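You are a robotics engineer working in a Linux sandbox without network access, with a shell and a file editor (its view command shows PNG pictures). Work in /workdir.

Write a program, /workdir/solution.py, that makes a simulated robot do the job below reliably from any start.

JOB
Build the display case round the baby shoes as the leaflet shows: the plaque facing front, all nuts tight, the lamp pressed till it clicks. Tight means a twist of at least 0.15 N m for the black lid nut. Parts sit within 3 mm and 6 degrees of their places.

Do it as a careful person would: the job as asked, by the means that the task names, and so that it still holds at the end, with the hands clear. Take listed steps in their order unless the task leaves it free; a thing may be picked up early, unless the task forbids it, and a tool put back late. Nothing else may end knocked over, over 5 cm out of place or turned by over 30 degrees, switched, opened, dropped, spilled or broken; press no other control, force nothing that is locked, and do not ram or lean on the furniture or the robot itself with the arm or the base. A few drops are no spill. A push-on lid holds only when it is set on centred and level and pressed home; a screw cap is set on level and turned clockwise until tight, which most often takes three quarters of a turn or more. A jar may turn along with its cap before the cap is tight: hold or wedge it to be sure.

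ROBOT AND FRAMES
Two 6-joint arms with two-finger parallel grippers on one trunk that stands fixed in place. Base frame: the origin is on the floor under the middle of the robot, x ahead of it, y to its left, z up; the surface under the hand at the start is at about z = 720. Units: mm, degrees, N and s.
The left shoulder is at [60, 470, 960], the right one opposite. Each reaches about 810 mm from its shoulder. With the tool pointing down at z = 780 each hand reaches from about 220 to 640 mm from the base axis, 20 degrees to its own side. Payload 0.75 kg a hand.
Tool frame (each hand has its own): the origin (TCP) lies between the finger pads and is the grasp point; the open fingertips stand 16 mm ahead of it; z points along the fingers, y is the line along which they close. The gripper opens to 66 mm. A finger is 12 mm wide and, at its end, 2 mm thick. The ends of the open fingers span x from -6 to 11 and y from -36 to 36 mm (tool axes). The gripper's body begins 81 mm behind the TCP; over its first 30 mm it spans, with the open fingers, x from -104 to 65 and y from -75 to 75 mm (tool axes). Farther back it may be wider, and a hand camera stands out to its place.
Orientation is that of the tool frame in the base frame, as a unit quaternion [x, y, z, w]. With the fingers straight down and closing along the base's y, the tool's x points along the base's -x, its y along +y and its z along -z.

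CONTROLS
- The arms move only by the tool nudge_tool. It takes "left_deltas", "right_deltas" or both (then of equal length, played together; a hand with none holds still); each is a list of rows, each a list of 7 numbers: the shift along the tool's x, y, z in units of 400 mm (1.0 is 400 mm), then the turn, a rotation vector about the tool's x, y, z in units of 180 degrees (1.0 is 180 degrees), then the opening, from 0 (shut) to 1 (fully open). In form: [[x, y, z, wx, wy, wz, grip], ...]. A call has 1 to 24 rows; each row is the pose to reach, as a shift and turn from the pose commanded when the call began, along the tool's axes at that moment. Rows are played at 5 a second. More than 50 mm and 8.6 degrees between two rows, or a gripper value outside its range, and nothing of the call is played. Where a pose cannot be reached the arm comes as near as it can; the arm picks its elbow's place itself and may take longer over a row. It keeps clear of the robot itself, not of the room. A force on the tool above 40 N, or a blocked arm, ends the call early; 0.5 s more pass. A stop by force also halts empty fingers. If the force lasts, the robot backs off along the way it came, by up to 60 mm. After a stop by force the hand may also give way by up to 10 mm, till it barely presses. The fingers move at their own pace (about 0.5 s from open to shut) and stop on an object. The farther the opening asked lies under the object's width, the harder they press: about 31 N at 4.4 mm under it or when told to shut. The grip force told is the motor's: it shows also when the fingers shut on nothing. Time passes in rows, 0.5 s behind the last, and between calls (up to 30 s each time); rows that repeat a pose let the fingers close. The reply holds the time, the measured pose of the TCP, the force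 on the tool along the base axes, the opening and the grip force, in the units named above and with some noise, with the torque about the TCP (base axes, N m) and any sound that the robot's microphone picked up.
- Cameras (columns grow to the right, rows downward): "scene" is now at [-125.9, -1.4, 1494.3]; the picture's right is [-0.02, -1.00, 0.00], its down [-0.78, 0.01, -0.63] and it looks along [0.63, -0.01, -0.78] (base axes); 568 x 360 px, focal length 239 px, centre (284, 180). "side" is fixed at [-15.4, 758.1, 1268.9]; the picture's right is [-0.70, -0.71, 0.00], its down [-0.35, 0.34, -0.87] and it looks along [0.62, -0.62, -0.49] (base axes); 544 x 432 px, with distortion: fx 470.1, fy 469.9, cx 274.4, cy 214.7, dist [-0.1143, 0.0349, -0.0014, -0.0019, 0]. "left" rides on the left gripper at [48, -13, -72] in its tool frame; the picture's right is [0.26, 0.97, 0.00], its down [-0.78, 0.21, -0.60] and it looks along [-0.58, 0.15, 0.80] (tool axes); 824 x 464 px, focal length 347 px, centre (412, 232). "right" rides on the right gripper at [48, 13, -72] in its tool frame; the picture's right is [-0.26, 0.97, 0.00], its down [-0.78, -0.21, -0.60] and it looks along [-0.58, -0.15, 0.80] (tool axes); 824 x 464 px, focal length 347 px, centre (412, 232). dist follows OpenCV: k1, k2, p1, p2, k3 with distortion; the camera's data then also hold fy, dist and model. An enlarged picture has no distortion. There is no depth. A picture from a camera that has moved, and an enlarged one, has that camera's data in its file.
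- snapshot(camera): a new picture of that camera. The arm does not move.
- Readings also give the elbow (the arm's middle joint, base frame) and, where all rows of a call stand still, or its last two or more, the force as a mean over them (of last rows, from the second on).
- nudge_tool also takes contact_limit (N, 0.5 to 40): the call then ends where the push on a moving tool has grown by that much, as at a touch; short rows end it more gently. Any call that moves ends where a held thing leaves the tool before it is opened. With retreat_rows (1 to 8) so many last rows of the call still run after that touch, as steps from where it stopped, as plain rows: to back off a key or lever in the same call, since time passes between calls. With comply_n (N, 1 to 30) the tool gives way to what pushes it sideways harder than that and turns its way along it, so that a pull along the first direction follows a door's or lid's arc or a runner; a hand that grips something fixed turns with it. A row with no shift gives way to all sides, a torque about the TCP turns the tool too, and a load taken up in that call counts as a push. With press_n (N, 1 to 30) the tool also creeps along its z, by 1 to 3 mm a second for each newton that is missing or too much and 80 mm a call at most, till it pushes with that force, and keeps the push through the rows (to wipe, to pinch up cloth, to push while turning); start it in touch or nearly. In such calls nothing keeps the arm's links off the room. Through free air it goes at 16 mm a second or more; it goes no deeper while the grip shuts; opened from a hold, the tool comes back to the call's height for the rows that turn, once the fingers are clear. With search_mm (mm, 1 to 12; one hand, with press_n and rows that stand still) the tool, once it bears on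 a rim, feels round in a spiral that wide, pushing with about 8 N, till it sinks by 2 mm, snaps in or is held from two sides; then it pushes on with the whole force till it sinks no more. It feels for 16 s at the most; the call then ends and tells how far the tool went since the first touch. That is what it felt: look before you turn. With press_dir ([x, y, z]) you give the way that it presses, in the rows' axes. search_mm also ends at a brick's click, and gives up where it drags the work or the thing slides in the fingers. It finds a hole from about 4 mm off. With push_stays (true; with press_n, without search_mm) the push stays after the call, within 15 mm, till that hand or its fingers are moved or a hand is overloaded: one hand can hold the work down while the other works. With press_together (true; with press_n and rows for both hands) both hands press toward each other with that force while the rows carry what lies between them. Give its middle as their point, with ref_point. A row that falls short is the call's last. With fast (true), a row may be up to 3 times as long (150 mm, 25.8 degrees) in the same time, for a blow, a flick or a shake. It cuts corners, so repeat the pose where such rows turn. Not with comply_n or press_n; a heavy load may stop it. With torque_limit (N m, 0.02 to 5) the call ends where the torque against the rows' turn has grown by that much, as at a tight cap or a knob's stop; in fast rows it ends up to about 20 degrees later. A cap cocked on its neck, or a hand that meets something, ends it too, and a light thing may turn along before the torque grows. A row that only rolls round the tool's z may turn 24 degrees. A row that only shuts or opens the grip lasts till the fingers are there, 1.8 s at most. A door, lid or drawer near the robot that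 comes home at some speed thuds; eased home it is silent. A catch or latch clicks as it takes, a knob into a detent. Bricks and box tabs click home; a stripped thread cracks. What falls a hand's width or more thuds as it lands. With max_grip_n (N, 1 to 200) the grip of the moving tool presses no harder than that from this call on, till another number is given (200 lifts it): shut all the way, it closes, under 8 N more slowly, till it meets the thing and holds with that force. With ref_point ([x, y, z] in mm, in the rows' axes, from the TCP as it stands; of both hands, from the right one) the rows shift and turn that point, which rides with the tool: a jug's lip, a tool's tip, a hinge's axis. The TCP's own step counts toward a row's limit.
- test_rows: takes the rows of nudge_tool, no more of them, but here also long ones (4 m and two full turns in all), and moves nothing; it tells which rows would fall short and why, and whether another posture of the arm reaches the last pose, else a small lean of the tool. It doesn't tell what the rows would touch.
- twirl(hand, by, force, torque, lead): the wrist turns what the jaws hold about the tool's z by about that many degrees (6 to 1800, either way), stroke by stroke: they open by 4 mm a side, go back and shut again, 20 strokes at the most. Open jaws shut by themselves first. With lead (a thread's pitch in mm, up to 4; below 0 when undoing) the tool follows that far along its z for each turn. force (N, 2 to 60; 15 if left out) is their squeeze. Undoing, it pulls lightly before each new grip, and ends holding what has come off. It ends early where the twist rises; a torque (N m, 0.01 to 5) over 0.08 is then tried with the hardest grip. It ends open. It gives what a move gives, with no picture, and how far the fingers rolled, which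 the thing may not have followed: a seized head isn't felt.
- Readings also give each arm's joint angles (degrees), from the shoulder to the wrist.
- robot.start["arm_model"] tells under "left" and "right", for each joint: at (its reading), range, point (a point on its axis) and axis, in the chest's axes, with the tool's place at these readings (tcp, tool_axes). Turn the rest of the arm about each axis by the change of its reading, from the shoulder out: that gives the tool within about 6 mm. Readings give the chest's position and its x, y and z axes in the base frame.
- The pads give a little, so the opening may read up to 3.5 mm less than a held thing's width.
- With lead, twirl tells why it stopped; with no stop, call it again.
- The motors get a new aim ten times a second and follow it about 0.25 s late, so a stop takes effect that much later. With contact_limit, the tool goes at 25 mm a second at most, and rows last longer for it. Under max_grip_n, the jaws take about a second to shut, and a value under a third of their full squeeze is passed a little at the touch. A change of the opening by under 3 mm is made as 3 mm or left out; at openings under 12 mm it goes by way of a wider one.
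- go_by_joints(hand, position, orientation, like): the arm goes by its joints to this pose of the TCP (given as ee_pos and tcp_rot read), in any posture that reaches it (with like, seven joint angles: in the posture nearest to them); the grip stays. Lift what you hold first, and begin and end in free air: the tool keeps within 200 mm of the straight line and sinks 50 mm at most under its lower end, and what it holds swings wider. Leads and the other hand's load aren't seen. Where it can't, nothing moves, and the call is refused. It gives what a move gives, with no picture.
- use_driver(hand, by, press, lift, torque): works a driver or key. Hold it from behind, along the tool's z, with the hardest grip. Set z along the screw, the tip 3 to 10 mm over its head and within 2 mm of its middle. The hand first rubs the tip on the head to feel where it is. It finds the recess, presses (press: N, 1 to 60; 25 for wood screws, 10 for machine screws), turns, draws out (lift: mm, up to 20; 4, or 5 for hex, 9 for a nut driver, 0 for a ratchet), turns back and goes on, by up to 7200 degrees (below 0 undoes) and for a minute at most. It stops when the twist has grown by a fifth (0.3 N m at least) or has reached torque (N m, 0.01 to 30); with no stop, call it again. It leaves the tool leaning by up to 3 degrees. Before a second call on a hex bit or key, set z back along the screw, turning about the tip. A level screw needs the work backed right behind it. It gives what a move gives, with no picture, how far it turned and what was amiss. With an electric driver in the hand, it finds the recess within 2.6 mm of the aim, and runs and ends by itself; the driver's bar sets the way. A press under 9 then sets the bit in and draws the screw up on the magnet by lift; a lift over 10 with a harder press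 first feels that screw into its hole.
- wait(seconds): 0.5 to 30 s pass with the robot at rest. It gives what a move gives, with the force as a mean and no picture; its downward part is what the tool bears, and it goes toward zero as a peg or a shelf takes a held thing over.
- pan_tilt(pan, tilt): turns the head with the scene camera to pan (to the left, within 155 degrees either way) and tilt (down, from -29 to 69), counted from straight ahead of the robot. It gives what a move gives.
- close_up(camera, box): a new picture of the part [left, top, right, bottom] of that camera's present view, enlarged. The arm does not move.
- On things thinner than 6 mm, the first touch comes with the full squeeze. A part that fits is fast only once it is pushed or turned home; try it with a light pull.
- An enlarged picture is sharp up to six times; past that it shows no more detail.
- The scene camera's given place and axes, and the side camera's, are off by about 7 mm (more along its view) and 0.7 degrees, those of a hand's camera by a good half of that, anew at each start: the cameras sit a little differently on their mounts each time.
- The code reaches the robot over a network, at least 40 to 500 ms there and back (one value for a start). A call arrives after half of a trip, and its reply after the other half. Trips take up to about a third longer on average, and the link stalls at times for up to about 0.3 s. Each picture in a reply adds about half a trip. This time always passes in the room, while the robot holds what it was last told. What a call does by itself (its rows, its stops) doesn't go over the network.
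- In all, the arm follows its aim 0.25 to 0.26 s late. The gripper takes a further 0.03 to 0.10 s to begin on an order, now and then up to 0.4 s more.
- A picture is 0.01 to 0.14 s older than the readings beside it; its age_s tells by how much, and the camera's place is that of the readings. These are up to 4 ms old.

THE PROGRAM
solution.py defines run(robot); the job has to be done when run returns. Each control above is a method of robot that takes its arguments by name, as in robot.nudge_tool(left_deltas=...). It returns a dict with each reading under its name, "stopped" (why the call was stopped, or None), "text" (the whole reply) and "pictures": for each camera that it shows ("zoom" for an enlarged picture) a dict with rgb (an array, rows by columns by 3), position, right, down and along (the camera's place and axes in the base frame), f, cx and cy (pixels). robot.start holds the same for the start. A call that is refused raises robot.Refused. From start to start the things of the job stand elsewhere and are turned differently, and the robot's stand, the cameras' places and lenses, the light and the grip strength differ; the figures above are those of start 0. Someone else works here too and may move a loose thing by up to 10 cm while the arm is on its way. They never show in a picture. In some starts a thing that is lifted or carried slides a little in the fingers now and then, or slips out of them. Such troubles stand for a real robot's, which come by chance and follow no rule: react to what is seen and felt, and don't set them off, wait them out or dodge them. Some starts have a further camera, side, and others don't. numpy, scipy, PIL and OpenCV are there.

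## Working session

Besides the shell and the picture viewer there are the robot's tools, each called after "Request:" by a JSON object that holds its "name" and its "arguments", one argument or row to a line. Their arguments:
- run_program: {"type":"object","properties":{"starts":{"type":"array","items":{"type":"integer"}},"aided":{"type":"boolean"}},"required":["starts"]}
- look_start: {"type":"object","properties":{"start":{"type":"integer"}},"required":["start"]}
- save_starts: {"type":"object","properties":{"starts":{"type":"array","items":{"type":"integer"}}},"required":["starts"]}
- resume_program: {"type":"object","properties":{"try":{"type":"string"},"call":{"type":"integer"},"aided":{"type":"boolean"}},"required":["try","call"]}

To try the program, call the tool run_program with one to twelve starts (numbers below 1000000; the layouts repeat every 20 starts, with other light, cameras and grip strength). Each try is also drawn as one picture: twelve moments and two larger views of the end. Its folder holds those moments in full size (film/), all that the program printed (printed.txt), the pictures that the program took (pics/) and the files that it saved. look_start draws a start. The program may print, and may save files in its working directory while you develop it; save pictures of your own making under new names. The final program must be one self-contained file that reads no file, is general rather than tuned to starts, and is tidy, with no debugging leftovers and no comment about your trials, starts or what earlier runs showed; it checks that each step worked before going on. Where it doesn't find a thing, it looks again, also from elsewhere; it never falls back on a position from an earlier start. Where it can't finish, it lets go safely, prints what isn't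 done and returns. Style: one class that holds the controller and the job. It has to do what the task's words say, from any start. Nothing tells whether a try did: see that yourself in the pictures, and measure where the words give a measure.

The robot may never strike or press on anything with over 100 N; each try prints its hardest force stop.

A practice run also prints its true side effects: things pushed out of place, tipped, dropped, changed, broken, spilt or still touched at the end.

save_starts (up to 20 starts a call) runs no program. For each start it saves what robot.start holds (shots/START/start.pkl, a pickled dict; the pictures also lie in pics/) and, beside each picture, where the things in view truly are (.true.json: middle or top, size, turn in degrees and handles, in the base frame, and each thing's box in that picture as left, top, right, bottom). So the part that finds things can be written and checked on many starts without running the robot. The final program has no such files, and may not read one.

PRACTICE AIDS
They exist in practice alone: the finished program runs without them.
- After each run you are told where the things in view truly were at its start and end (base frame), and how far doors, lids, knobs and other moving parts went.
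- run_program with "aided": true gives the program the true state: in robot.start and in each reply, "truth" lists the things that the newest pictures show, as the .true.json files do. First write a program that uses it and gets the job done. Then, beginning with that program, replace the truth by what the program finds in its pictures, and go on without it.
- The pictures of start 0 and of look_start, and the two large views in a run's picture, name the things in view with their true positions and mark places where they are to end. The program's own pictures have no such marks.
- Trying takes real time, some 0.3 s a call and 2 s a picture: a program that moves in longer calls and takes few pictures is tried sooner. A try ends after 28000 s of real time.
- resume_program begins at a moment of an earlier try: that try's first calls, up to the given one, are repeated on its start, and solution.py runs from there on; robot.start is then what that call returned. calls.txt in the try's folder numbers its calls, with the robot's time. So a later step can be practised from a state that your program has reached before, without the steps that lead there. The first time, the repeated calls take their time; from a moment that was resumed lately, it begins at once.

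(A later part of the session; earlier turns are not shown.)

```bash
cd /workdir && wc -l src/* && cat src/a_geom.py src/b_edges.py
```

```text
  144 src/a_geom.py
  202 src/b_edges.py
   77 src/c_arm.py
   82 src/d_views.py
  152 src/e_parts.py
  318 src/f_filter.py
  165 src/g_motion.py
  176 src/h_plan.py
  424 src/i_skills.py
    4 src/z_run.txt
 1744 total
"""Builds the display case round the baby shoes.

Every part, arm joint and camera is a node of one tree of frames. A Kalman filter corrects these frames
whenever a thing's edge model is fitted to a picture, and the last millimetres are found by touch.
"""
import functools
import itertools
from types import SimpleNamespace as Record

import cv2
import numpy as np
from scipy.spatial import ConvexHull
from scipy.spatial.transform import Rotation

X, Y, Z = np.eye(3)
DEG = np.pi / 180


# ---------------------------------------------------------------- frames

def frame(position=(0, 0, 0), turn=None):
    """A 4x4 pose from a position and a rotation matrix or rotation vector."""
    pose = np.eye(4)
    pose[:3, 3] = position
    if turn is not None:
        turn = np.asarray(turn, float)
        pose[:3, :3] = turn if turn.ndim == 2 else cv2.Rodrigues(turn)[0]
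    return pose


def shift(x=0.0, y=0.0, z=0.0):
    return frame((x, y, z))


def spin(axis, degrees):
    return frame(turn=np.asarray(axis) * degrees * DEG)


def inverse(pose):
    back = pose[:3, :3].T
    return frame(-back @ pose[:3, 3], back)


def apply(pose, points):
    return np.asarray(points, float) @ pose[:3, :3].T + pose[:3, 3]


def nudged(pose, step):
    """The pose shifted by step[:3] (mm) and turned by step[3:] (degrees) in its own axes."""
    return pose @ frame(step[:3], np.asarray(step[3:]) * DEG)


def step_between(a, b):
    """The step with which nudged() leads from pose a to pose b."""
    change = inverse(a) @ b
    return np.r_[change[:3, 3], Rotation.from_matrix(change[:3, :3]).as_rotvec() / DEG]


def carried_over(pose):
    """The matrix that turns a small step of this pose into the same motion of the frame it is given in."""
    (x, y, z), turn = pose[:3, 3] * DEG, pose[:3, :3]
    rates = np.zeros((6, 6))
    rates[:3, :3] = rates[3:, 3:] = turn
    rates[:3, 3:] = np.array([[0, -z, y], [z, 0, -x], [-y, x, 0]]) @ turn
    return rates


def unit(vector):
    vector = np.asarray(vector, float)
    return vector / np.maximum(np.linalg.norm(vector, axis=-1, keepdims=True), 1e-9)


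def angle_between(a, b):
    return np.arccos(np.clip(unit(a) @ unit(b), -1, 1)) / DEG


def yaw_of(pose):
    return np.arctan2(pose[1, 0] - pose[0, 1], pose[0, 0] + pose[1, 1]) / DEG


def node(parent, pose, **more):
    """A frame in the tree: pose is given in the parent's frame, and a joint may turn the frame on from there."""
    return Record(parent=parent, pose=pose, turn=np.eye(4), slot=None, **more)


def where(item):
    return np.eye(4) if item is None else where(item.parent) @ item.pose @ item.turn


def chain(item):
    """The nodes from the root to this one, each with its pose before its joint."""
    if item is None:
        return []
    above = chain(item.parent)
    return above + [(item, above[-1][1] @ item.parent.turn @ item.pose if above else item.pose)]


# ---------------------------------------------------------------- solids

NOTHING = np.zeros((0, 8, 3))


def wedge(foot, head):
    """The eight corners of a solid between two level rectangles, each given as (x, x, y, y, z)."""
    return np.array([[[x, y, level[4]] for level in (foot, head) for y in level[2:4] for x in level[:2]]], float)


def block(size, x=0.0, y=0.0, low=0.0):
    """A box that stands on the height low."""
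    plan = (x - size[0] / 2, x + size[0] / 2, y - size[1] / 2, y + size[1] / 2)
    return wedge(plan + (low,), plan + (low + size[2],))


def face_normals(solids):
    faces = np.array([[0, 2, 6, 4], [0, 1, 5, 4], [0, 1, 3, 2], [1, 3, 7, 5], [2, 3, 7, 6], [4, 5, 7, 6]])
    corners = solids[:, faces]
    return unit(np.cross(corners[:, :, 2] - corners[:, :, 0], corners[:, :, 3] - corners[:, :, 1]))


def clearance(some, others, most=15.0):
    """The least gap between two sets of solids (below 0 where they overlap), or most if it is wider."""
    apart = np.maximum(some.min(1)[:, None] - others.max(1), others.min(1) - some.max(1)[:, None]).max(2)
    first, second = np.nonzero(apart < most)
    if len(first) == 0:
        return most
    a, b = face_normals(some)[first], face_normals(others)[second]
    skew = unit(np.cross(a[:, :, None], b[:, None, :3]).reshape(len(a), -1, 3))
    axes = np.concatenate([a, b, skew], 1).transpose(0, 2, 1)
    along_a, along_b = some[first] @ axes, others[second] @ axes
    gaps = np.maximum(along_a.min(1) - along_b.max(1), along_b.min(1) - along_a.max(1))
    return min(most, np.where(np.linalg.norm(axes, axis=1) > 0.5, gaps, -np.inf).max(1).min())


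def hidden(points, solids):
    """Which points the solids hide from an eye at the origin."""
    if len(solids) == 0 or len(points) == 0:
        return np.zeros(len(points), bool)
    normals = face_normals(solids)
    extents = solids @ normals.transpose(0, 2, 1)
    along = (points - 0.8 * unit(points)) @ normals.reshape(-1, 3).T
    along = np.where(np.abs(along) < 1e-9, 1e-9, along).reshape(len(points), -1, 6)
    first, second = extents.min(1) / along, extents.max(1) / along
    enter, leave = np.minimum(first, second).max(2), np.maximum(first, second).min(2)
    return np.any((enter < leave) & (enter < 1) & (enter > 0), 1)


# ---------------------------------------------------------------- edge models

# How a thing's colour differs from its surroundings; ANY where that is not known.
ANY, BRIGHT, DARK = np.zeros(3), np.ones(3) / 3 ** 0.5, -np.ones(3) / 3 ** 0.5
REDDISH, YELLOWISH, GREENISH = np.array([[1.2, -1.2, 0.0], [0.8, 0.4, -1.2], [-1.1, 0.2, -0.1]])
# An edge shows wherever one of its faces does, only on the outline, always, or as the outline of tinted glass.
SHARP, SMOOTH, ALWAYS, TINTED = range(4)
# What a clear pane makes of the colour behind it, and the axes (light, red, green) in which such steps are compared.
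GLASS_PASSES, GLASS_ADDS = np.array([0.72, 0.79, 0.79]), 22.0
HUES = np.array([[1, 1, 1], [2, -1, -1], [0, 1, -1]]).T / [27, 5.6, 3.5]


def edges(starts, ends, face_a, face_b, tone=ANY, kind=SHARP, crease=BRIGHT, weight=1.0):
    """Rows of: start, end, the two faces' normals, outline tone, tone of face a against b, kind, weight."""
    columns = [np.broadcast_to(np.asarray(c, float), (len(starts), 3))
               for c in (starts, ends, face_a, face_b, tone, crease)]
    return np.hstack(columns + [np.tile([kind, weight], (len(starts), 1))])


def rectangle(length, width, x=0.0, y=0.0):
    return np.array([[1, 1], [-1, 1], [-1, -1], [1, -1]]) * [length / 2, width / 2] + [x, y]


def circle(radius, x=0.0, y=0.0, sides=24):
    angles = np.arange(sides) * 2 * np.pi / sides
    return np.c_[np.cos(angles), np.sin(angles)] * radius + [x, y]


def loop(outline, z):
    """The corners of an anticlockwise outline, the corners after them, and the sides' outward normals."""
    corners = np.c_[outline, np.full(len(outline), float(z))]
    following = np.roll(corners, -1, 0)
    return corners, following, unit(np.cross(following - corners, Z))


def prism(outline, low, high, tone=ANY, kind=SHARP, weight=1.0, crease=BRIGHT):
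    top, top_next, normals = loop(outline, high)
    foot, foot_next, _ = loop(outline, low)
    upright = SMOOTH if len(outline) > 16 else kind
    return np.vstack([edges(top, top_next, Z, normals, tone, kind, crease, weight),
                      edges(foot, foot_next, -Z, normals, tone, kind, ANY, weight),
                      edges(foot, top, normals, np.roll(normals, 1, 0), tone, upright, ANY, weight)])


def rim(outline, z, tone=ANY, weight=1.0):
    """The upper edge of a hole or recess."""
    corners, following, normals = loop(outline, z)
    return edges(corners, following, Z, -normals, tone, weight=weight)


def border(points, facing, tone, weight=1.0):
    """A line on a surface that faces that way; what lies to the line's left has the tone."""
    points = np.asarray(points, float)
    outward = unit(np.cross(np.diff(points, axis=0), facing))
    return edges(points[:-1], points[1:], facing, unit(facing + 0.01 * outward), tone, SHARP, tone, weight)


def patch(outline, z, tone, weight=1.0):
    """The border of a level patch of colour."""
    corners = loop(outline, z)[0]
    return border(np.vstack([corners, corners[:1]]), Z, tone, weight)


def rounded(points, tone):
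    """The outline of a smooth body that is stretched over the points."""
    hull = ConvexHull(points)
    pairs = [(face, other, [k for k in corners if k in hull.simplices[other]])
             for face, corners in enumerate(hull.simplices) for other in hull.neighbors[face] if face < other]
    faces, others, ends = (np.array(column) for column in zip(*pairs))
    return edges(points[ends[:, 0]], points[ends[:, 1]], hull.equations[faces, :3], hull.equations[others, :3], tone, SMOOTH)


def project(view, points):
    """Pixels of points given in the camera's frame."""
    return points[..., :2] / np.maximum(points[..., 2:], 1.0) * view.f + view.centre


def visible_samples(view, model, pose, solids, spacing, whole=False):
    """Points along the model's visible edges; its pose and the solids are given in the camera's frame.

    With whole, those outside the picture are kept too.
    """
    eye = inverse(pose)[:3, 3]
    middle = (model[:, :3] + model[:, 3:6]) / 2
    front_a = np.sum(unit(eye - middle) * model[:, 6:9], 1) > 0
    front_b = np.sum(unit(eye - middle) * model[:, 9:12], 1) > 0
    kind = model[:, 18]
    shown = (kind == ALWAYS) | (front_a != front_b) | (front_a & (kind == SHARP))
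    model, crease = model[shown], (front_a & front_b)[shown]
    ends = apply(pose, model[:, :6].reshape(-1, 2, 3))
    length = np.linalg.norm(np.diff(project(view, ends), axis=1)[:, 0], axis=1)
    length = np.where(ends[..., 2].min(1) < 10, 800, np.minimum(length, 3000))
    counts = np.maximum(np.round(length / spacing), length > spacing / 4).astype(int)
    index = np.repeat(np.arange(len(model)), counts)
    along = (np.arange(len(index)) - np.repeat(np.cumsum(counts) - counts, counts) + 0.5) / counts[index]
    rows, crease = model[index], crease[index, None]
    direction = unit(rows[:, 3:6] - rows[:, :3])
    points = rows[:, :3] + (rows[:, 3:6] - rows[:, :3]) * along[:, None]
    seen = apply(pose, points)
    pixels = project(view, seen)
    tangents = unit(project(view, apply(pose, points + 0.1 * direction)) - pixels)
    normals = tangents[:, ::-1] * [-1, 1]
    within_a = np.cross(direction, rows[:, 6:9])
    within_a *= -np.sign(np.sum(within_a * rows[:, 9:12], 1, keepdims=True))
    inward = np.where(crease & within_a.any(1, keepdims=True), within_a, -unit(rows[:, 6:9] + rows[:, 9:12]))
    normals *= np.sign(np.sum((project(view, apply(pose, points + 0.1 * inward)) - pixels) * normals, 1, keepdims=True))
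    height, width = view.image.shape[:2]
    keep = (seen[:, 2] > 10) & (whole | np.all((pixels > 3) & (pixels < [width - 4, height - 4]), 1))
    keep[keep] = ~hidden(seen[keep], solids)
    share = np.minimum(length[index] / counts[index] / spacing, 1.0)
    return Record(points=points[keep], pixels=pixels[keep], normals=normals[keep], tinted=rows[keep, 18] == TINTED,
                  tones=np.where(crease, rows[:, 15:18], rows[:, 12:15])[keep], weights=(rows[:, 19] * share)[keep],
                  span=np.minimum(length[index] / counts[index], spacing)[keep])


def tint_steps(profile, slope, width):
    """The profiles' slopes towards the colour that glass would give them, and how well the whole step suits glass."""
    ahead, behind = (profile[:, np.clip(np.arange(profile.shape[1]) + side * width, 0, profile.shape[1] - 1)] for side in (1, -1))
    expected, found = (behind * (GLASS_PASSES - 1) + GLASS_ADDS) @ HUES, (ahead - behind) @ HUES
    return 7 * np.sum(slope @ HUES * unit(expected), 2), np.exp(-np.sum((found - 0.9 * expected) ** 2, 2) / 5)


def edge_candidates(view, samples, reach, faint, keep=4):
    """For each sample the offsets along its normal of the nearby picture edges, and their worth (0 to 1)."""
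    stride, blur = 1.0 if reach > 12 else 0.5, max(1.0 if samples.tinted.any() else 0.7, reach / 25)
    offsets = np.arange(-reach - 2, reach + 2.01, stride)
    tangents = samples.normals[:, ::-1] * [-1, 1] * samples.span[:, None]
    profile, alongs = 0.0, np.linspace(-0.4, 0.4, 9 if samples.tinted.any() else 5)
    for along in alongs:
        grid = (samples.pixels + along * tangents)[:, None] + samples.normals[:, None] * offsets[None, :, None]
        profile = profile + cv2.remap(view.image, grid.astype(np.float32), None, cv2.INTER_LINEAR,
                                      borderMode=cv2.BORDER_REPLICATE).astype(np.float32) / len(alongs)
    profile = cv2.GaussianBlur(profile, (0, 1), blur / stride)
    slope = np.gradient(profile, stride, axis=1)
    signed = np.einsum('ijk,ik->ij', slope, samples.tones)
    strength, suits = np.where(samples.tones.any(1)[:, None], signed, np.linalg.norm(slope, axis=2)), np.ones(signed.shape)
    strength[samples.tinted], suits[samples.tinted] = tint_steps(profile[samples.tinted], slope[samples.tinted], round(2 * blur / stride))
    before, here, after = strength[:, :-2], strength[:, 1:-1], strength[:, 2:]
    peaks = np.where((here > before) & (here >= after), np.maximum(here, 0), 0) * suits[:, 1:-1]
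    best = np.argsort(-peaks, 1)[:, :keep]
    before, here, after, peaks = (np.take_along_axis(a, best, 1) for a in (before, here, after, peaks))
    refined = np.clip(0.5 * (before - after) / np.minimum(before - 2 * here + after, -1e-6), -0.5, 0.5)
    worth = peaks ** 2 / (peaks ** 2 + faint ** 2)
    return offsets[1:-1][best] + refined * stride, worth * np.sqrt(peaks / np.maximum(peaks[:, :1], 1e-6))


def fit_edges(view, model, start, doubt, solids, faint, tries=1500):
    """Lays an edge model onto a picture. start is its expected pose in the camera's frame, doubt that pose's covariance.

    Returns the step from start, its covariance, and how much of the model's visible edges lies on edges of the picture.
    """
    root, random = np.linalg.cholesky(doubt), np.random.default_rng(0)
    x, spread = np.zeros(6), np.eye(6)
    fit = Record(step=np.zeros(6), doubt=doubt, pose=start, match=0.0, support=0.0, shown=0.0)
    size = np.ptp(model[:, :3], axis=0).max() * view.f / max(np.linalg.norm(start[:3, 3]), 100)
    for _ in range(6):
        samples = visible_samples(view, model, fit.pose, solids, np.clip(size / 14, 4, 12))
        if len(samples.points) < 4:
            break
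        seen, weights = apply(fit.pose, samples.points), samples.weights
        across = np.c_[samples.normals, -np.sum(samples.normals * seen[:, :2], 1) / seen[:, 2]] * view.f / seen[:, 2:]
        across = across @ fit.pose[:3, :3]
        slopes = np.c_[across @ fit.pose[:3, :3].T @ start[:3, :3], np.cross(samples.points, across) * DEG] @ root
        sigma = np.sqrt(np.percentile(np.sum(slopes @ spread * slopes, 1), 75))
        reach = float(np.clip(np.ceil(2.5 * sigma), 4, 90))
        offsets, worth = edge_candidates(view, samples, reach, faint, 4 if reach < 20 else 8)

        def agreement(steps, width, some=slice(None)):
            gaps = ((steps @ slopes[some].T)[..., None] - offsets[some]).astype(np.float32)
            return worth[some] * np.exp(gaps ** 2 * np.float32(-0.5 / width ** 2))

        def merit(steps, width, some=slice(None)):
            near = agreement(steps, width, some).max(-1)
            return near @ weights[some] * (weights.sum() / weights[some].sum()) - 0.5 * np.sum((x + steps) ** 2, -1)

        def settle(step, width, last):
            while True:
                for _ in range(3):
                    near = agreement(step, width)
                    near = near / (near.sum(1, keepdims=True) + 0.15) * weights[:, None] / width ** 2
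                    information = slopes.T * near.sum(1) @ slopes + np.eye(6)
                    step = np.linalg.solve(information, slopes.T @ np.sum(near * offsets, 1) - x)
                if width <= last:
                    return step, information
                width = max(last, width * 0.6)

        last, seeds = max(0.7, reach / 20), np.zeros((1, 6))
        if reach > 5:
            draws = random.multivariate_normal(np.zeros(6), spread, tries)
            some = random.permutation(len(slopes))[:100]
            seeds = np.vstack([seeds, draws[np.argsort(-merit(draws, reach / 7, some))[:6]]])
        step, information = max((settle(seed, max(reach / 6, 1.2), last) for seed in seeds), key=lambda s: merit(s[0], last * 1.3))
        x, left = x + step, np.linalg.inv(information)
        support = agreement(step, 1.0).max(1) @ weights
        fit = Record(step=root @ x, doubt=root @ left @ root.T, pose=nudged(start, root @ x), surprise=x @ x,
                     match=support / weights.sum(), support=support, shown=weights.sum())
        if reach <= 5 and np.percentile(np.abs(slopes @ step), 90) < 1.0:
            break
        spread = spread / 12 + left if reach > 14 else left
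    return fit
```

```bash
cd /workdir && cat src/c_arm.py src/d_views.py src/e_parts.py
```

```text
# ---------------------------------------------------------------- arm and gripper

UPPER_ARM, FOREARM, WRIST_TO_TCP, REACH = np.array([60.0, 0.0, 300.0]), 300.0, 199.7, 594.0
LINKS = [shift(), shift(), frame(UPPER_ARM), shift(z=200), shift(z=FOREARM - 200), shift(z=70), shift(z=WRIST_TO_TCP - 70)]
JOINT_AXES = [Z, Y, Y, Z, Y, Z]
JOINT_RANGES = np.array([[-170, 170], [-100, 67], [25, 165], [-165, 165], [12, 121], [-168, 168]])
# How far each joint's seat, and last the tool's, may lie from its drawing (mm and degrees).
SEAT_ERRORS = np.array([[12, 12, 6, 0.4, 0.4, 2.5], [1, 1, 1, 0.2, 1.2, 0.2], [0.6, 0.6, 1, 0.2, 1.2, 0.2],
                        [0.7, 0.7, 0.7, 0.2, 0.3, 3.0], [0.7, 0.7, 0.7, 0.2, 2.5, 0.2], [0.7, 0.7, 0.5, 0.2, 0.2, 3.5],
                        [0.6, 0.6, 0.6, 0.3, 0.3, 0.3]])
# What is left of the tool's error beyond these, and changes from one posture to the next.
POSTURE_ERROR = np.array([0.7, 0.7, 0.7, 0.2, 0.2, 0.2])
# How far friction lets each joint trail its aim (degrees).
FRICTION_BAND = np.array([0.24, 0.65, 0.42, 0.13, 0.08, 0.24])
# How firmly each joint's motor holds its aim (N m a degree).
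STIFFNESS = np.array([1.2, 4.1, 3.9, 1.0, 2.4, 0.25])
DOWN, OPEN, STROKE_ROWS = spin(Y, 180), 66.0, 20
PAD = np.array([3.5, 0.0, 11.0])
HAND_BODY = np.vstack([wedge((-33, 33, -76, 76, -112), (-33, 33, -76, 76, -80)),
                       wedge((-106, 0, -26, 26, -172), (-106, 0, -26, 26, -100)),
                       wedge((-35, 35, -32, 32, -235), (-35, 35, -32, 32, -112))])


def forward(shoulder, joints):
    """The tool's pose, as the arm reads it, at these joint angles (degrees)."""
    pose = frame(shoulder)
    for link, axis, angle in zip(LINKS, JOINT_AXES, joints):
        pose = pose @ link @ spin(axis, angle)
    return pose @ LINKS[6]


def wrist_of(pose):
    return pose[..., :3, 3] - pose[..., :3, 2] * WRIST_TO_TCP


def backward(shoulder, pose):
    """The joint angles, elbow up, for one tool pose or many; beyond reach the arm is stretched towards it."""
    x, y, z = (wrist_of(pose) - shoulder).T
    upper, crank = np.linalg.norm(UPPER_ARM), np.arctan2(UPPER_ARM[0], UPPER_ARM[2])
    bend = np.arccos(np.clip((x * x + y * y + z * z - upper ** 2 - FOREARM ** 2) / (2 * upper * FOREARM), -1, 1))
    heading = np.arctan2(y, x)
    lean = np.arctan2(np.hypot(x, y), z) - np.arctan2(FOREARM * np.sin(bend), upper + FOREARM * np.cos(bend))
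    forearm = Rotation.from_euler('ZY', np.array([heading, lean + bend]).T).as_matrix()
    rest = np.swapaxes(forearm, -1, -2) @ pose[..., :3, :3]
    return np.array([heading, lean - crank, bend + crank, np.arctan2(rest[..., 1, 2], rest[..., 0, 2]),
                     np.arccos(np.clip(rest[..., 2, 2], -1, 1)), np.arctan2(rest[..., 2, 1], -rest[..., 2, 0])]).T / DEG


def sag(joints):
    """How far the arm's weight bends each joint (degrees)."""
    upper, fore, twist, wrist = np.array([joints[1] + 11.3, joints[1] + joints[2], joints[3], joints[4]]) * DEG
    hand = np.sin(fore) * np.cos(wrist) + np.cos(fore) * np.sin(wrist) * np.cos(twist)
    beyond_elbow = np.sin(fore) + 0.3 * hand
    return np.array([0, 0.65 * (np.sin(upper) + beyond_elbow), 0.63 * beyond_elbow, 0, 0.23 * hand, 0])


def hand_solids(gap, side):
    """The gripper at this opening, in the tool's frame; side is where its camera sits along y."""
    inner, middle = gap / 2, 13 * side
    finger = np.vstack([wedge((-21.5, 21.5, inner + 3, inner + 25, -40), (-2.5, 10, inner, inner + 2, 16.3)),
                        wedge((-24, 24, inner + 4, inner + 25, -80), (-29, 29, inner + 3, inner + 25.5, -40))])
    camera = wedge((33, 69, middle - 13, middle + 13, -98), (43, 69, middle - 13, middle + 13, -67))
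    return np.vstack([finger, finger * [1, -1, 1], camera, HAND_BODY])


def finger_edges(gap):
    """The fingers' outline as the hand's camera sees it."""
    rows = []
    for side in (1, -1):
        corners = np.array([[7.5, 0.04, 16.1], [-1.04, -0.11, 16.1], [9.1, 0.32, 16.1], [20.43, 24.84, -40], [-20.88, 5.37, -40]])
        near, far, outer, outer_root, far_root = (corners + [0, gap / 2, 0]) * [1, side, 1]
        for start, end, first, last, facing in ((outer, outer_root, 0.03, 0.7, side), (far, far_root, 0.03, 0.9, -side),
                                                (near, far, 0.1, 0.9, -side)):
            rows.append(edges([start + (end - start) * first], [start + (end - start) * last], facing * Y, facing * Y, DARK, ALWAYS, DARK))
    return np.vstack(rows)


# ---------------------------------------------------------------- pictures

def as_view(picture):
    left, _, right = np.linalg.svd(np.array([picture['right'], picture['down'], picture['along']], float).T)
    return Record(image=picture['rgb'], f=picture['f'], centre=np.array([picture['cx'], picture['cy']]) - 0.5,
                  pose=frame(picture['position'], left @ right))


def pixels_of(view, points):
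    return project(view, apply(inverse(view.pose), points))


def mosaic(whole, tiles):
    """One finer picture, made from a camera's whole view and enlarged parts of it."""
    def lens(view):
        return np.array([[view.f, 0, view.centre[0]], [0, view.f, view.centre[1]], [0, 0, 1]]) @ view.pose[:3, :3].T

    zoom = tiles[0].f / whole.f
    fine = Record(f=tiles[0].f, centre=(whole.centre + 0.5) * zoom - 0.5, pose=whole.pose)
    size = tuple(int(side * zoom) for side in whole.image.shape[1::-1])
    coarse = cv2.warpPerspective(whole.image, lens(fine) @ np.linalg.inv(lens(whole)), size, flags=cv2.INTER_CUBIC)
    fine.image = coarse.copy()
    for tile in tiles:
        warp = lens(fine) @ np.linalg.inv(lens(tile))
        part = cv2.warpPerspective(tile.image, warp, size, flags=cv2.INTER_CUBIC, borderMode=cv2.BORDER_REPLICATE)
        inside = cv2.warpPerspective(np.ones(tile.image.shape[:2], np.uint8), warp, size, flags=cv2.INTER_NEAREST) > 0
        fine.image[inside] = np.clip(part[inside] * (coarse[inside].mean(0) / part[inside].mean(0)), 0, 255)
    return fine


def edge_map(view, scale):
    """The view shrunk by this scale, with the direction of each pixel's colour slope in place of its colour."""
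    small = cv2.resize(view.image, None, fx=scale, fy=scale, interpolation=cv2.INTER_AREA)
    small = cv2.GaussianBlur(np.log(small.astype(np.float32) + 20), (0, 0), 0.8)
    slopes = np.dstack([cv2.Sobel(small, cv2.CV_32F, *order, scale=1 / 8) for order in ((1, 0), (0, 1))])
    slopes /= np.sqrt(np.sum(slopes ** 2, 2, keepdims=True) + 0.04 ** 2)
    return Record(image=slopes, f=view.f * scale, centre=(view.centre + 0.5) * scale - 0.5, pose=view.pose)


def likely_poses(view, model, grain, area, height, yaws, count, taken=NOTHING):
    """Upright poses at which the model's edges meet the picture's, best first.

    They lie within area (least and greatest x and y), but not where the solids taken stand.
    """
    low, high = np.array(area, float)
    distance = np.linalg.norm(np.r_[(low + high) / 2, height] - view.pose[:3, 3])
    slopes = edge_map(view, min(1.0, distance / view.f / grain * 1.5))
    to_camera, limit = inverse(view.pose), np.array(slopes.image.shape[1::-1]) - 1
    cells = np.ceil((high - low) / (distance / 3)).astype(int)
    size = (high - low) / cells
    offsets = np.array(np.meshgrid(*[np.arange(-side / 2, side / 2, grain) for side in size], [0.0])).reshape(3, -1).T
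    moves = (offsets @ to_camera[:3, :3].T).astype(np.float32)
    extent = np.ptp(model[:, :3], axis=0).max() * slopes.f / distance
    random, found = np.random.default_rng(0), []
    for cell in np.ndindex(*cells):
        middle, free = low + size * (np.array(cell) + 0.5), np.ones(len(moves), bool)
        for corner, sides in zip(taken[:, 0, :2], taken[:, 1:3, :2] - taken[:, :1, :2]):
            shares = (middle + offsets[:, :2] - corner) @ np.linalg.pinv(sides)
            free &= np.any((shares < 0) | (shares > 1), 1)
        for yaw in yaws:
            pose = shift(*middle, height) @ spin(Z, yaw)
            samples = visible_samples(slopes, model, to_camera @ pose, NOTHING, max(extent / 20, 1.5), whole=True)
            tones = np.where(samples.tones.any(1, keepdims=True), unit(samples.tones), BRIGHT)
            wanted = (samples.normals[:, :, None] * tones[:, None]).reshape(-1, 6).astype(np.float32)
            points = apply(to_camera @ pose, samples.points).astype(np.float32)
            chosen, order = np.flatnonzero(free), random.permutation(len(points))
            for some, keep in ((order[:14], len(moves) // 25 + 1), (order, 10 * count)):
                pixels = np.clip(np.rint(project(slopes, points[some] + moves[chosen, None])), 0, limit).astype(int)
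                answer = np.einsum('ijk,jk->ij', slopes.image[pixels[..., 1], pixels[..., 0]], wanted[some])
                answer = np.where(samples.tones[some].any(1), answer, np.abs(answer) - 0.1)
                score = answer @ samples.weights[some] / max(samples.weights[some].sum(), 1e-6)
                best = np.argsort(-score)[:keep]
                chosen, score = chosen[best], score[best]
            found.append(np.c_[score, middle + offsets[chosen, :2], np.full(len(score), yaw)])
    found, poses = np.vstack(found), []
    while len(poses) < count and len(found):
        _, x, y, yaw = found[found[:, 0].argmax()]
        poses.append(shift(x, y, height) @ spin(Z, yaw))
        found = found[np.hypot(found[:, 1] - x, found[:, 2] - y) > 4 * grain]
    return poses


# ---------------------------------------------------------------- the kit

TABLE, MAT_HEIGHT, BASE_HEIGHT, MAT_SIZE = 720.0, 10.0, 22.0, np.array([291.0, 829.5])
RODS = [(70, -105), (70, 105), (-70, -105), (-70, 105)]
ROD_TOP, POST_TOP, LID_THICKNESS, RING_TOP = 92.0, 76.5, 5.0, 17.0
ROOF = POST_TOP + LID_THICKNESS
MIRROR = np.array([1, -1, 1])


def kind(name, model, solids, period, grain=2.5, stand=None, **more):
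    """A kind of thing. Its frame lies in the middle of its foot, and it looks the same after a turn by period.

    It is searched for by its mark and known by its portrait, which includes the stand that it is delivered in;
    raised is its foot's height over the mat there, and faint the least contrast of its edges.
    holds are the points where the pads may take it, turns the directions of the hand round it, width what they then span.
    feet are the points that have to find an opening, within play.
    """
    portrait, solids = model if stand is None else np.vstack([model, stand]), np.vstack(solids)
    usual = dict(portrait=portrait, mark=portrait, stand_solids=NOTHING, raised=0.0, faint=4.0, good=0.45, clear=False, pane=False,
                 tumbles=False, turns=(0, 180), steepest=55, grasps=None, feet=[(0, 0, 0)], play=0.7)
    return Record(name=name, model=model, solids=solids, period=period, grain=grain, height=solids[..., 2].max(initial=0),
                  **{**usual, **more})


def base_kind():
    """The base's frame lies in the middle of its top. Its hollows are kept by their middles, since parts come to cover them."""
    side = np.array([[0, -45.0], [17.1, -33.6], [24.1, -16.2], [27.05, 10.9], [20.1, 75.6], [15.6, 86.2], [0, 96.7]])
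    sole = np.vstack([side, side[-2:0:-1] * [-1, 1]])
    hollows = {(x, 26): rim(sole + [x, 0], 0, DARK) for x in (32, -32)}
    hollows[28, -71], hollows[-36, -71] = rim(rectangle(25.6, 25.6, 28, -71), 0), rim(rectangle(5.2, 41.2, -36, -71), 0, BRIGHT)
    body = [prism(rectangle(170, 240), -BASE_HEIGHT, 0, REDDISH)[:8]]
    for x, y in RODS:
        hollows[x, y] = np.vstack([rim(rectangle(21.2, 21.2, x, y), 0), prism(circle(2.7, x, y), 5, 76)[48:]])
        body.append(prism(circle(3, x, y), 79, 90)[48:])
    solids = [block((170, 240, BASE_HEIGHT), low=-BASE_HEIGHT)] + [block((3.5, 3.5, ROD_TOP), x, y) for x, y in RODS]
    return kind('base', np.vstack(body + list(hollows.values())), solids, 360, 6.0, raised=BASE_HEIGHT, body=body, hollows=hollows)


def shoe_kind():
    skin = np.array([[-64, 0, 10], [-62, 11, 12], [-51, 18.5, 13], [-23, 19.3, 9], [25.7, 23.8, 11], [41, 22.1, 12],
                     [53.5, 17.2, 13], [62.3, 8.8, 16], [65.1, 0, 16.5], [-63.1, 0, 45.5], [-59.7, 8.2, 45.2], [-50, 15, 39.4],
                     [-24.7, 15.8, 37.4], [-8.5, 14.3, 40.7], [39, 18.5, 23.6], [54.3, 10.8, 23.6]])
    collar = np.array([[-14.8, 0, 44.6], [-11.9, 10.1, 43.3], [-23.1, 12.8, 37.8], [-36.1, 13.2, 35.4], [-49.1, 11.2, 40.5],
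                       [-56.9, 6, 44.4], [-59.5, 0, 45]])
    badge = np.array([[-15.5, 19.1, 12.9], [9, 21.6, 13.6], [14.3, 20.7, 25.6], [16.8, 15.1, 33.1], [-7, 14.7, 41.2],
                      [-14.1, 19.7, 20.5], [-15.5, 19.1, 12.9]])
    outward = unit([0, 1, 0.3])
    model = [rounded(np.vstack([skin, skin[skin[:, 1] > 0] * MIRROR]), BRIGHT),
             border(np.vstack([collar, (collar * MIRROR)[-2::-1]]), Z, DARK),
             border(badge[::-1], outward, DARK), border(badge * MIRROR, outward * MIRROR, DARK)]
    solids = [block((128, 45, 23)), wedge((-64, 40, -21, 21, 23), (-63, -5, -14, 14, 45))]
    return kind('shoe', np.vstack(model), solids, 360, 4.0, holds=[(x, 0, 14) for x in (0, -15, 15, -30, 30, -42, 42)], width=43.0, good=0.35,
                feet=[(60, 0, 0), (-60, 0, 0)], play=1.5)


def post_kind():
    quarter = np.array([(10, 2.75), (10, 10), (2.75, 10), (2.75, 5.8), (-2.75, 5.8)])
    outline = np.vstack([quarter @ np.linalg.matrix_power([[0, 1], [-1, 0]], k) for k in range(4)])
    model = [prism(outline, 0, 81, weight=2.5)[:20], rim(circle(3.6, sides=12), 81, BRIGHT, 2.5), prism(rectangle(20, 20), 0, 81)[4:]]
    for out in (X, Y, -X, -Y):
        for across in (2.75, -2.75):
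            ends = 10 * out + across * np.cross(Z, out) + np.outer([0, 81], Z)
            model.append(border(ends[::int(np.sign(across))], out, DARK))
    return kind('post', np.vstack(model), [block((20, 20, 81))], 90, 2.0, holds=[(0, 0, 55), (0, 0, 70)],
                turns=range(0, 360, 45), width=20.0)


def pane_kind(name, length, tone=None):
    """A clear pane is searched for by its rack, the other one by its tone."""
    blocks, outline = [(x, y) for y in (-6, 6) for x in (-45, 45)], rectangle(length, 4)
    if tone is None:
        rack = np.vstack([prism(rectangle(13, 8, x, y), 0, 17, YELLOWISH)[:4] for x, y in blocks])
        looks = dict(grain=3.0, stand=rack, mark=rack, faint=2.0, good=0.3, clear=True)
    else:
        looks = dict(grain=5.0, **dict.fromkeys(('mark', 'portrait'), prism(outline, 0, 75, tone, crease=ANY)))
    holds = [(x, 0, z) for z in (57, 66) for x in (0, -15, 15, -30, 30, -45, 45, -60, 60) if abs(x) < length / 2 - 15]
    return kind(name, prism(outline, 0, 75, ANY, TINTED if tone is None else SHARP, crease=ANY), [block((length, 4, 75))], 180, pane=True,
                stand_solids=np.vstack([block((13, 8, 17), x, y) for x, y in blocks]), holds=holds, width=4.0, **looks)


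def lid_kind():
    ring = [prism(circle(23.9, sides=32), LID_THICKNESS, RING_TOP, BRIGHT, weight=2.0)[:32],
            rim(circle(19.4, sides=32), RING_TOP, BRIGHT, 2.0)]
    plate = [prism(rectangle(170, 240), 0, LID_THICKNESS, ANY, ALWAYS, crease=ANY)[:8]]
    holes = [patch(circle(4.2, x, y, 12), z, ANY) for x, y in RODS for z in (0, LID_THICKNESS)]
    return kind('lid', np.vstack(ring + plate + holes), [block((170, 240, LID_THICKNESS)), block((40, 40, RING_TOP))], 180, 2.0,
                faint=2.0, clear=True, good=0.3, raised=12.0, stand_solids=block((130, 150, 12), low=-12), mark=np.vstack(ring),
                holds=[(0, 0, 12.5)], turns=range(0, 360, 15), width=47.8, steepest=35, feet=[(x, y, 0) for x, y in RODS], play=1.1)


BASE, SHOE, POST, LID = base_kind(), shoe_kind(), post_kind(), lid_kind()
MAT = kind('mat', patch(rectangle(*MAT_SIZE), 0, -YELLOWISH), [block((*MAT_SIZE, MAT_HEIGHT), low=-MAT_HEIGHT)], 180, good=0.3)
SHORT_PANE, LONG_PANE, PANEL = pane_kind('short pane', 127), pane_kind('long pane', 197), pane_kind('green panel', 197, GREENISH)
PLAQUE = kind('plaque', prism(rectangle(40, 4), 0, 32, YELLOWISH), [block((40, 4, 32))], 360, 2.0,
              stand=prism(rectangle(54, 24), 0, 8, YELLOWISH)[:8], stand_solids=block((54, 24, 8)),
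              holds=[(x, 0, 21) for x in (0, -10, 10)], width=4.0)
CUBE = kind('cube', prism(rectangle(24, 24), 0, 24, REDDISH), [block((24, 24, 24))], 90, holds=[(0, 0, 17)],
            turns=range(0, 360, 90), width=24.0, tumbles=True)
NUT = kind('nut', np.vstack([prism(circle(10.6), 0, 11, DARK), rim(circle(3.2, sides=12), 11, BRIGHT)]), [block((19, 19, 11))], 0,
           holds=[(0, 0, 7.5)], turns=range(0, 360, 15), width=21.2, tumbles=True)
LAMP = kind('lamp', np.vstack([prism(circle(19.1), 0, 21, BRIGHT), patch(circle(6, sides=12), 23.3, DARK, 2.0)]),
            [block((34, 34, 23.3))], 0, 3.0, holds=[(0, 0, 17)], turns=range(0, 360, 15), width=38.2, tumbles=True)
KIT = [(SHOE, 2), (PANEL, 1), (LID, 1), (POST, 4), (LONG_PANE, 1), (SHORT_PANE, 2), (PLAQUE, 1), (LAMP, 1), (NUT, 4), (CUBE, 1)]
TABLE_TOP, TRUNK = block((2000, 3000, 30), 1190, low=TABLE - 30), block((356, 1200, 340), low=500)
LEAFLET = wedge((205, 400, -240, 400, -30), (330, 400, -240, 400, 240))


def place(sort, x, y, z, yaw, *mouths, rest=0.0):
    """Where a part belongs in the base's frame; at the heights mouths over that seat it has to find an opening.

    It lies higher by rest until it is screwed or pressed home.
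    """
    seats = np.array([shift(x, y, z) @ spin(Z, yaw + turn) for turn in range(0, 360, sort.period or 15)])
    return Record(kind=sort, seats=seats, mouths=mouths, depth=max(mouths, default=0), rest=rest, guides=[], thing=None, done=False)


def leaflet_steps():
    """The places to be filled, step by step; a place's guides are those whose parts form its opening."""
    posts = [place(POST, x, y, -4.5, 0, ROD_TOP + 4.5, 4.5) for x, y in RODS]
    panes = [place(sort, x, y, 0, yaw, POST_TOP) for sort, x, y, yaw in
             ((PANEL, 70, 0, 90), (SHORT_PANE, 0, 105, 0), (SHORT_PANE, 0, -105, 0), (LONG_PANE, -70, 0, 90))]
    for pane in panes:
        pane.guides = sorted(posts, key=lambda post: np.linalg.norm(post.seats[0, :2, 3] - pane.seats[0, :2, 3]))[:2]
    lid, nuts = place(LID, 0, 0, POST_TOP, 0, ROD_TOP - POST_TOP), [place(NUT, x, y, ROOF, 0, ROD_TOP - ROOF, rest=4) for x, y in RODS]
    lamp = place(LAMP, 0, 0, ROOF, 0, RING_TOP - LID_THICKNESS, rest=3)
    lamp.guides = [lid]
    return [[place(SHOE, x, 26, -4, -90, 4) for x in (32, -32)],
            [place(PLAQUE, -36, -71, -8, -90, 8), place(CUBE, 28, -71, -8, 0, 8)],
            posts, panes, [lid], nuts, [lamp]]


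def grasp_at(hold, turn, tilt):
    """The tool's pose with the pads on this point; a tilted hand holds a little higher, to keep its tips off the floor."""
    rise = 5.3 * np.cos(tilt * DEG) + 6.5 * np.sin(abs(tilt) * DEG) - 5.3
    return frame(np.asarray(hold) + rise * Z) @ spin(Z, turn) @ spin(Y, -tilt) @ DOWN @ frame(-PAD)


def grasps_of(sort):
    """The tool poses, in the thing's frame, at which the hand may take it, and what speaks against each."""
    if sort.grasps is None:
        choices = list(itertools.product(np.array(sort.holds, float), sort.turns, range(-sort.steepest, sort.steepest + 1, 5)))
        costs = [(tilt / 28) ** 2 + max(tilt, 0) / 40 + np.sum((hold - sort.holds[0]) ** 2) / 700
                 + 2.0 * (sort is POST and turn % 90 > 0 or sort.pane and hold[2] > 60) for hold, turn, tilt in choices]
        sort.grasps = np.array([grasp_at(*choice) for choice in choices]), np.array(costs)
    return sort.grasps


def least_gap(sort):
    """The least opening that the fingers read with such a thing between them."""
    return max(sort.width * 0.75 - 3.5, 0.8)
```

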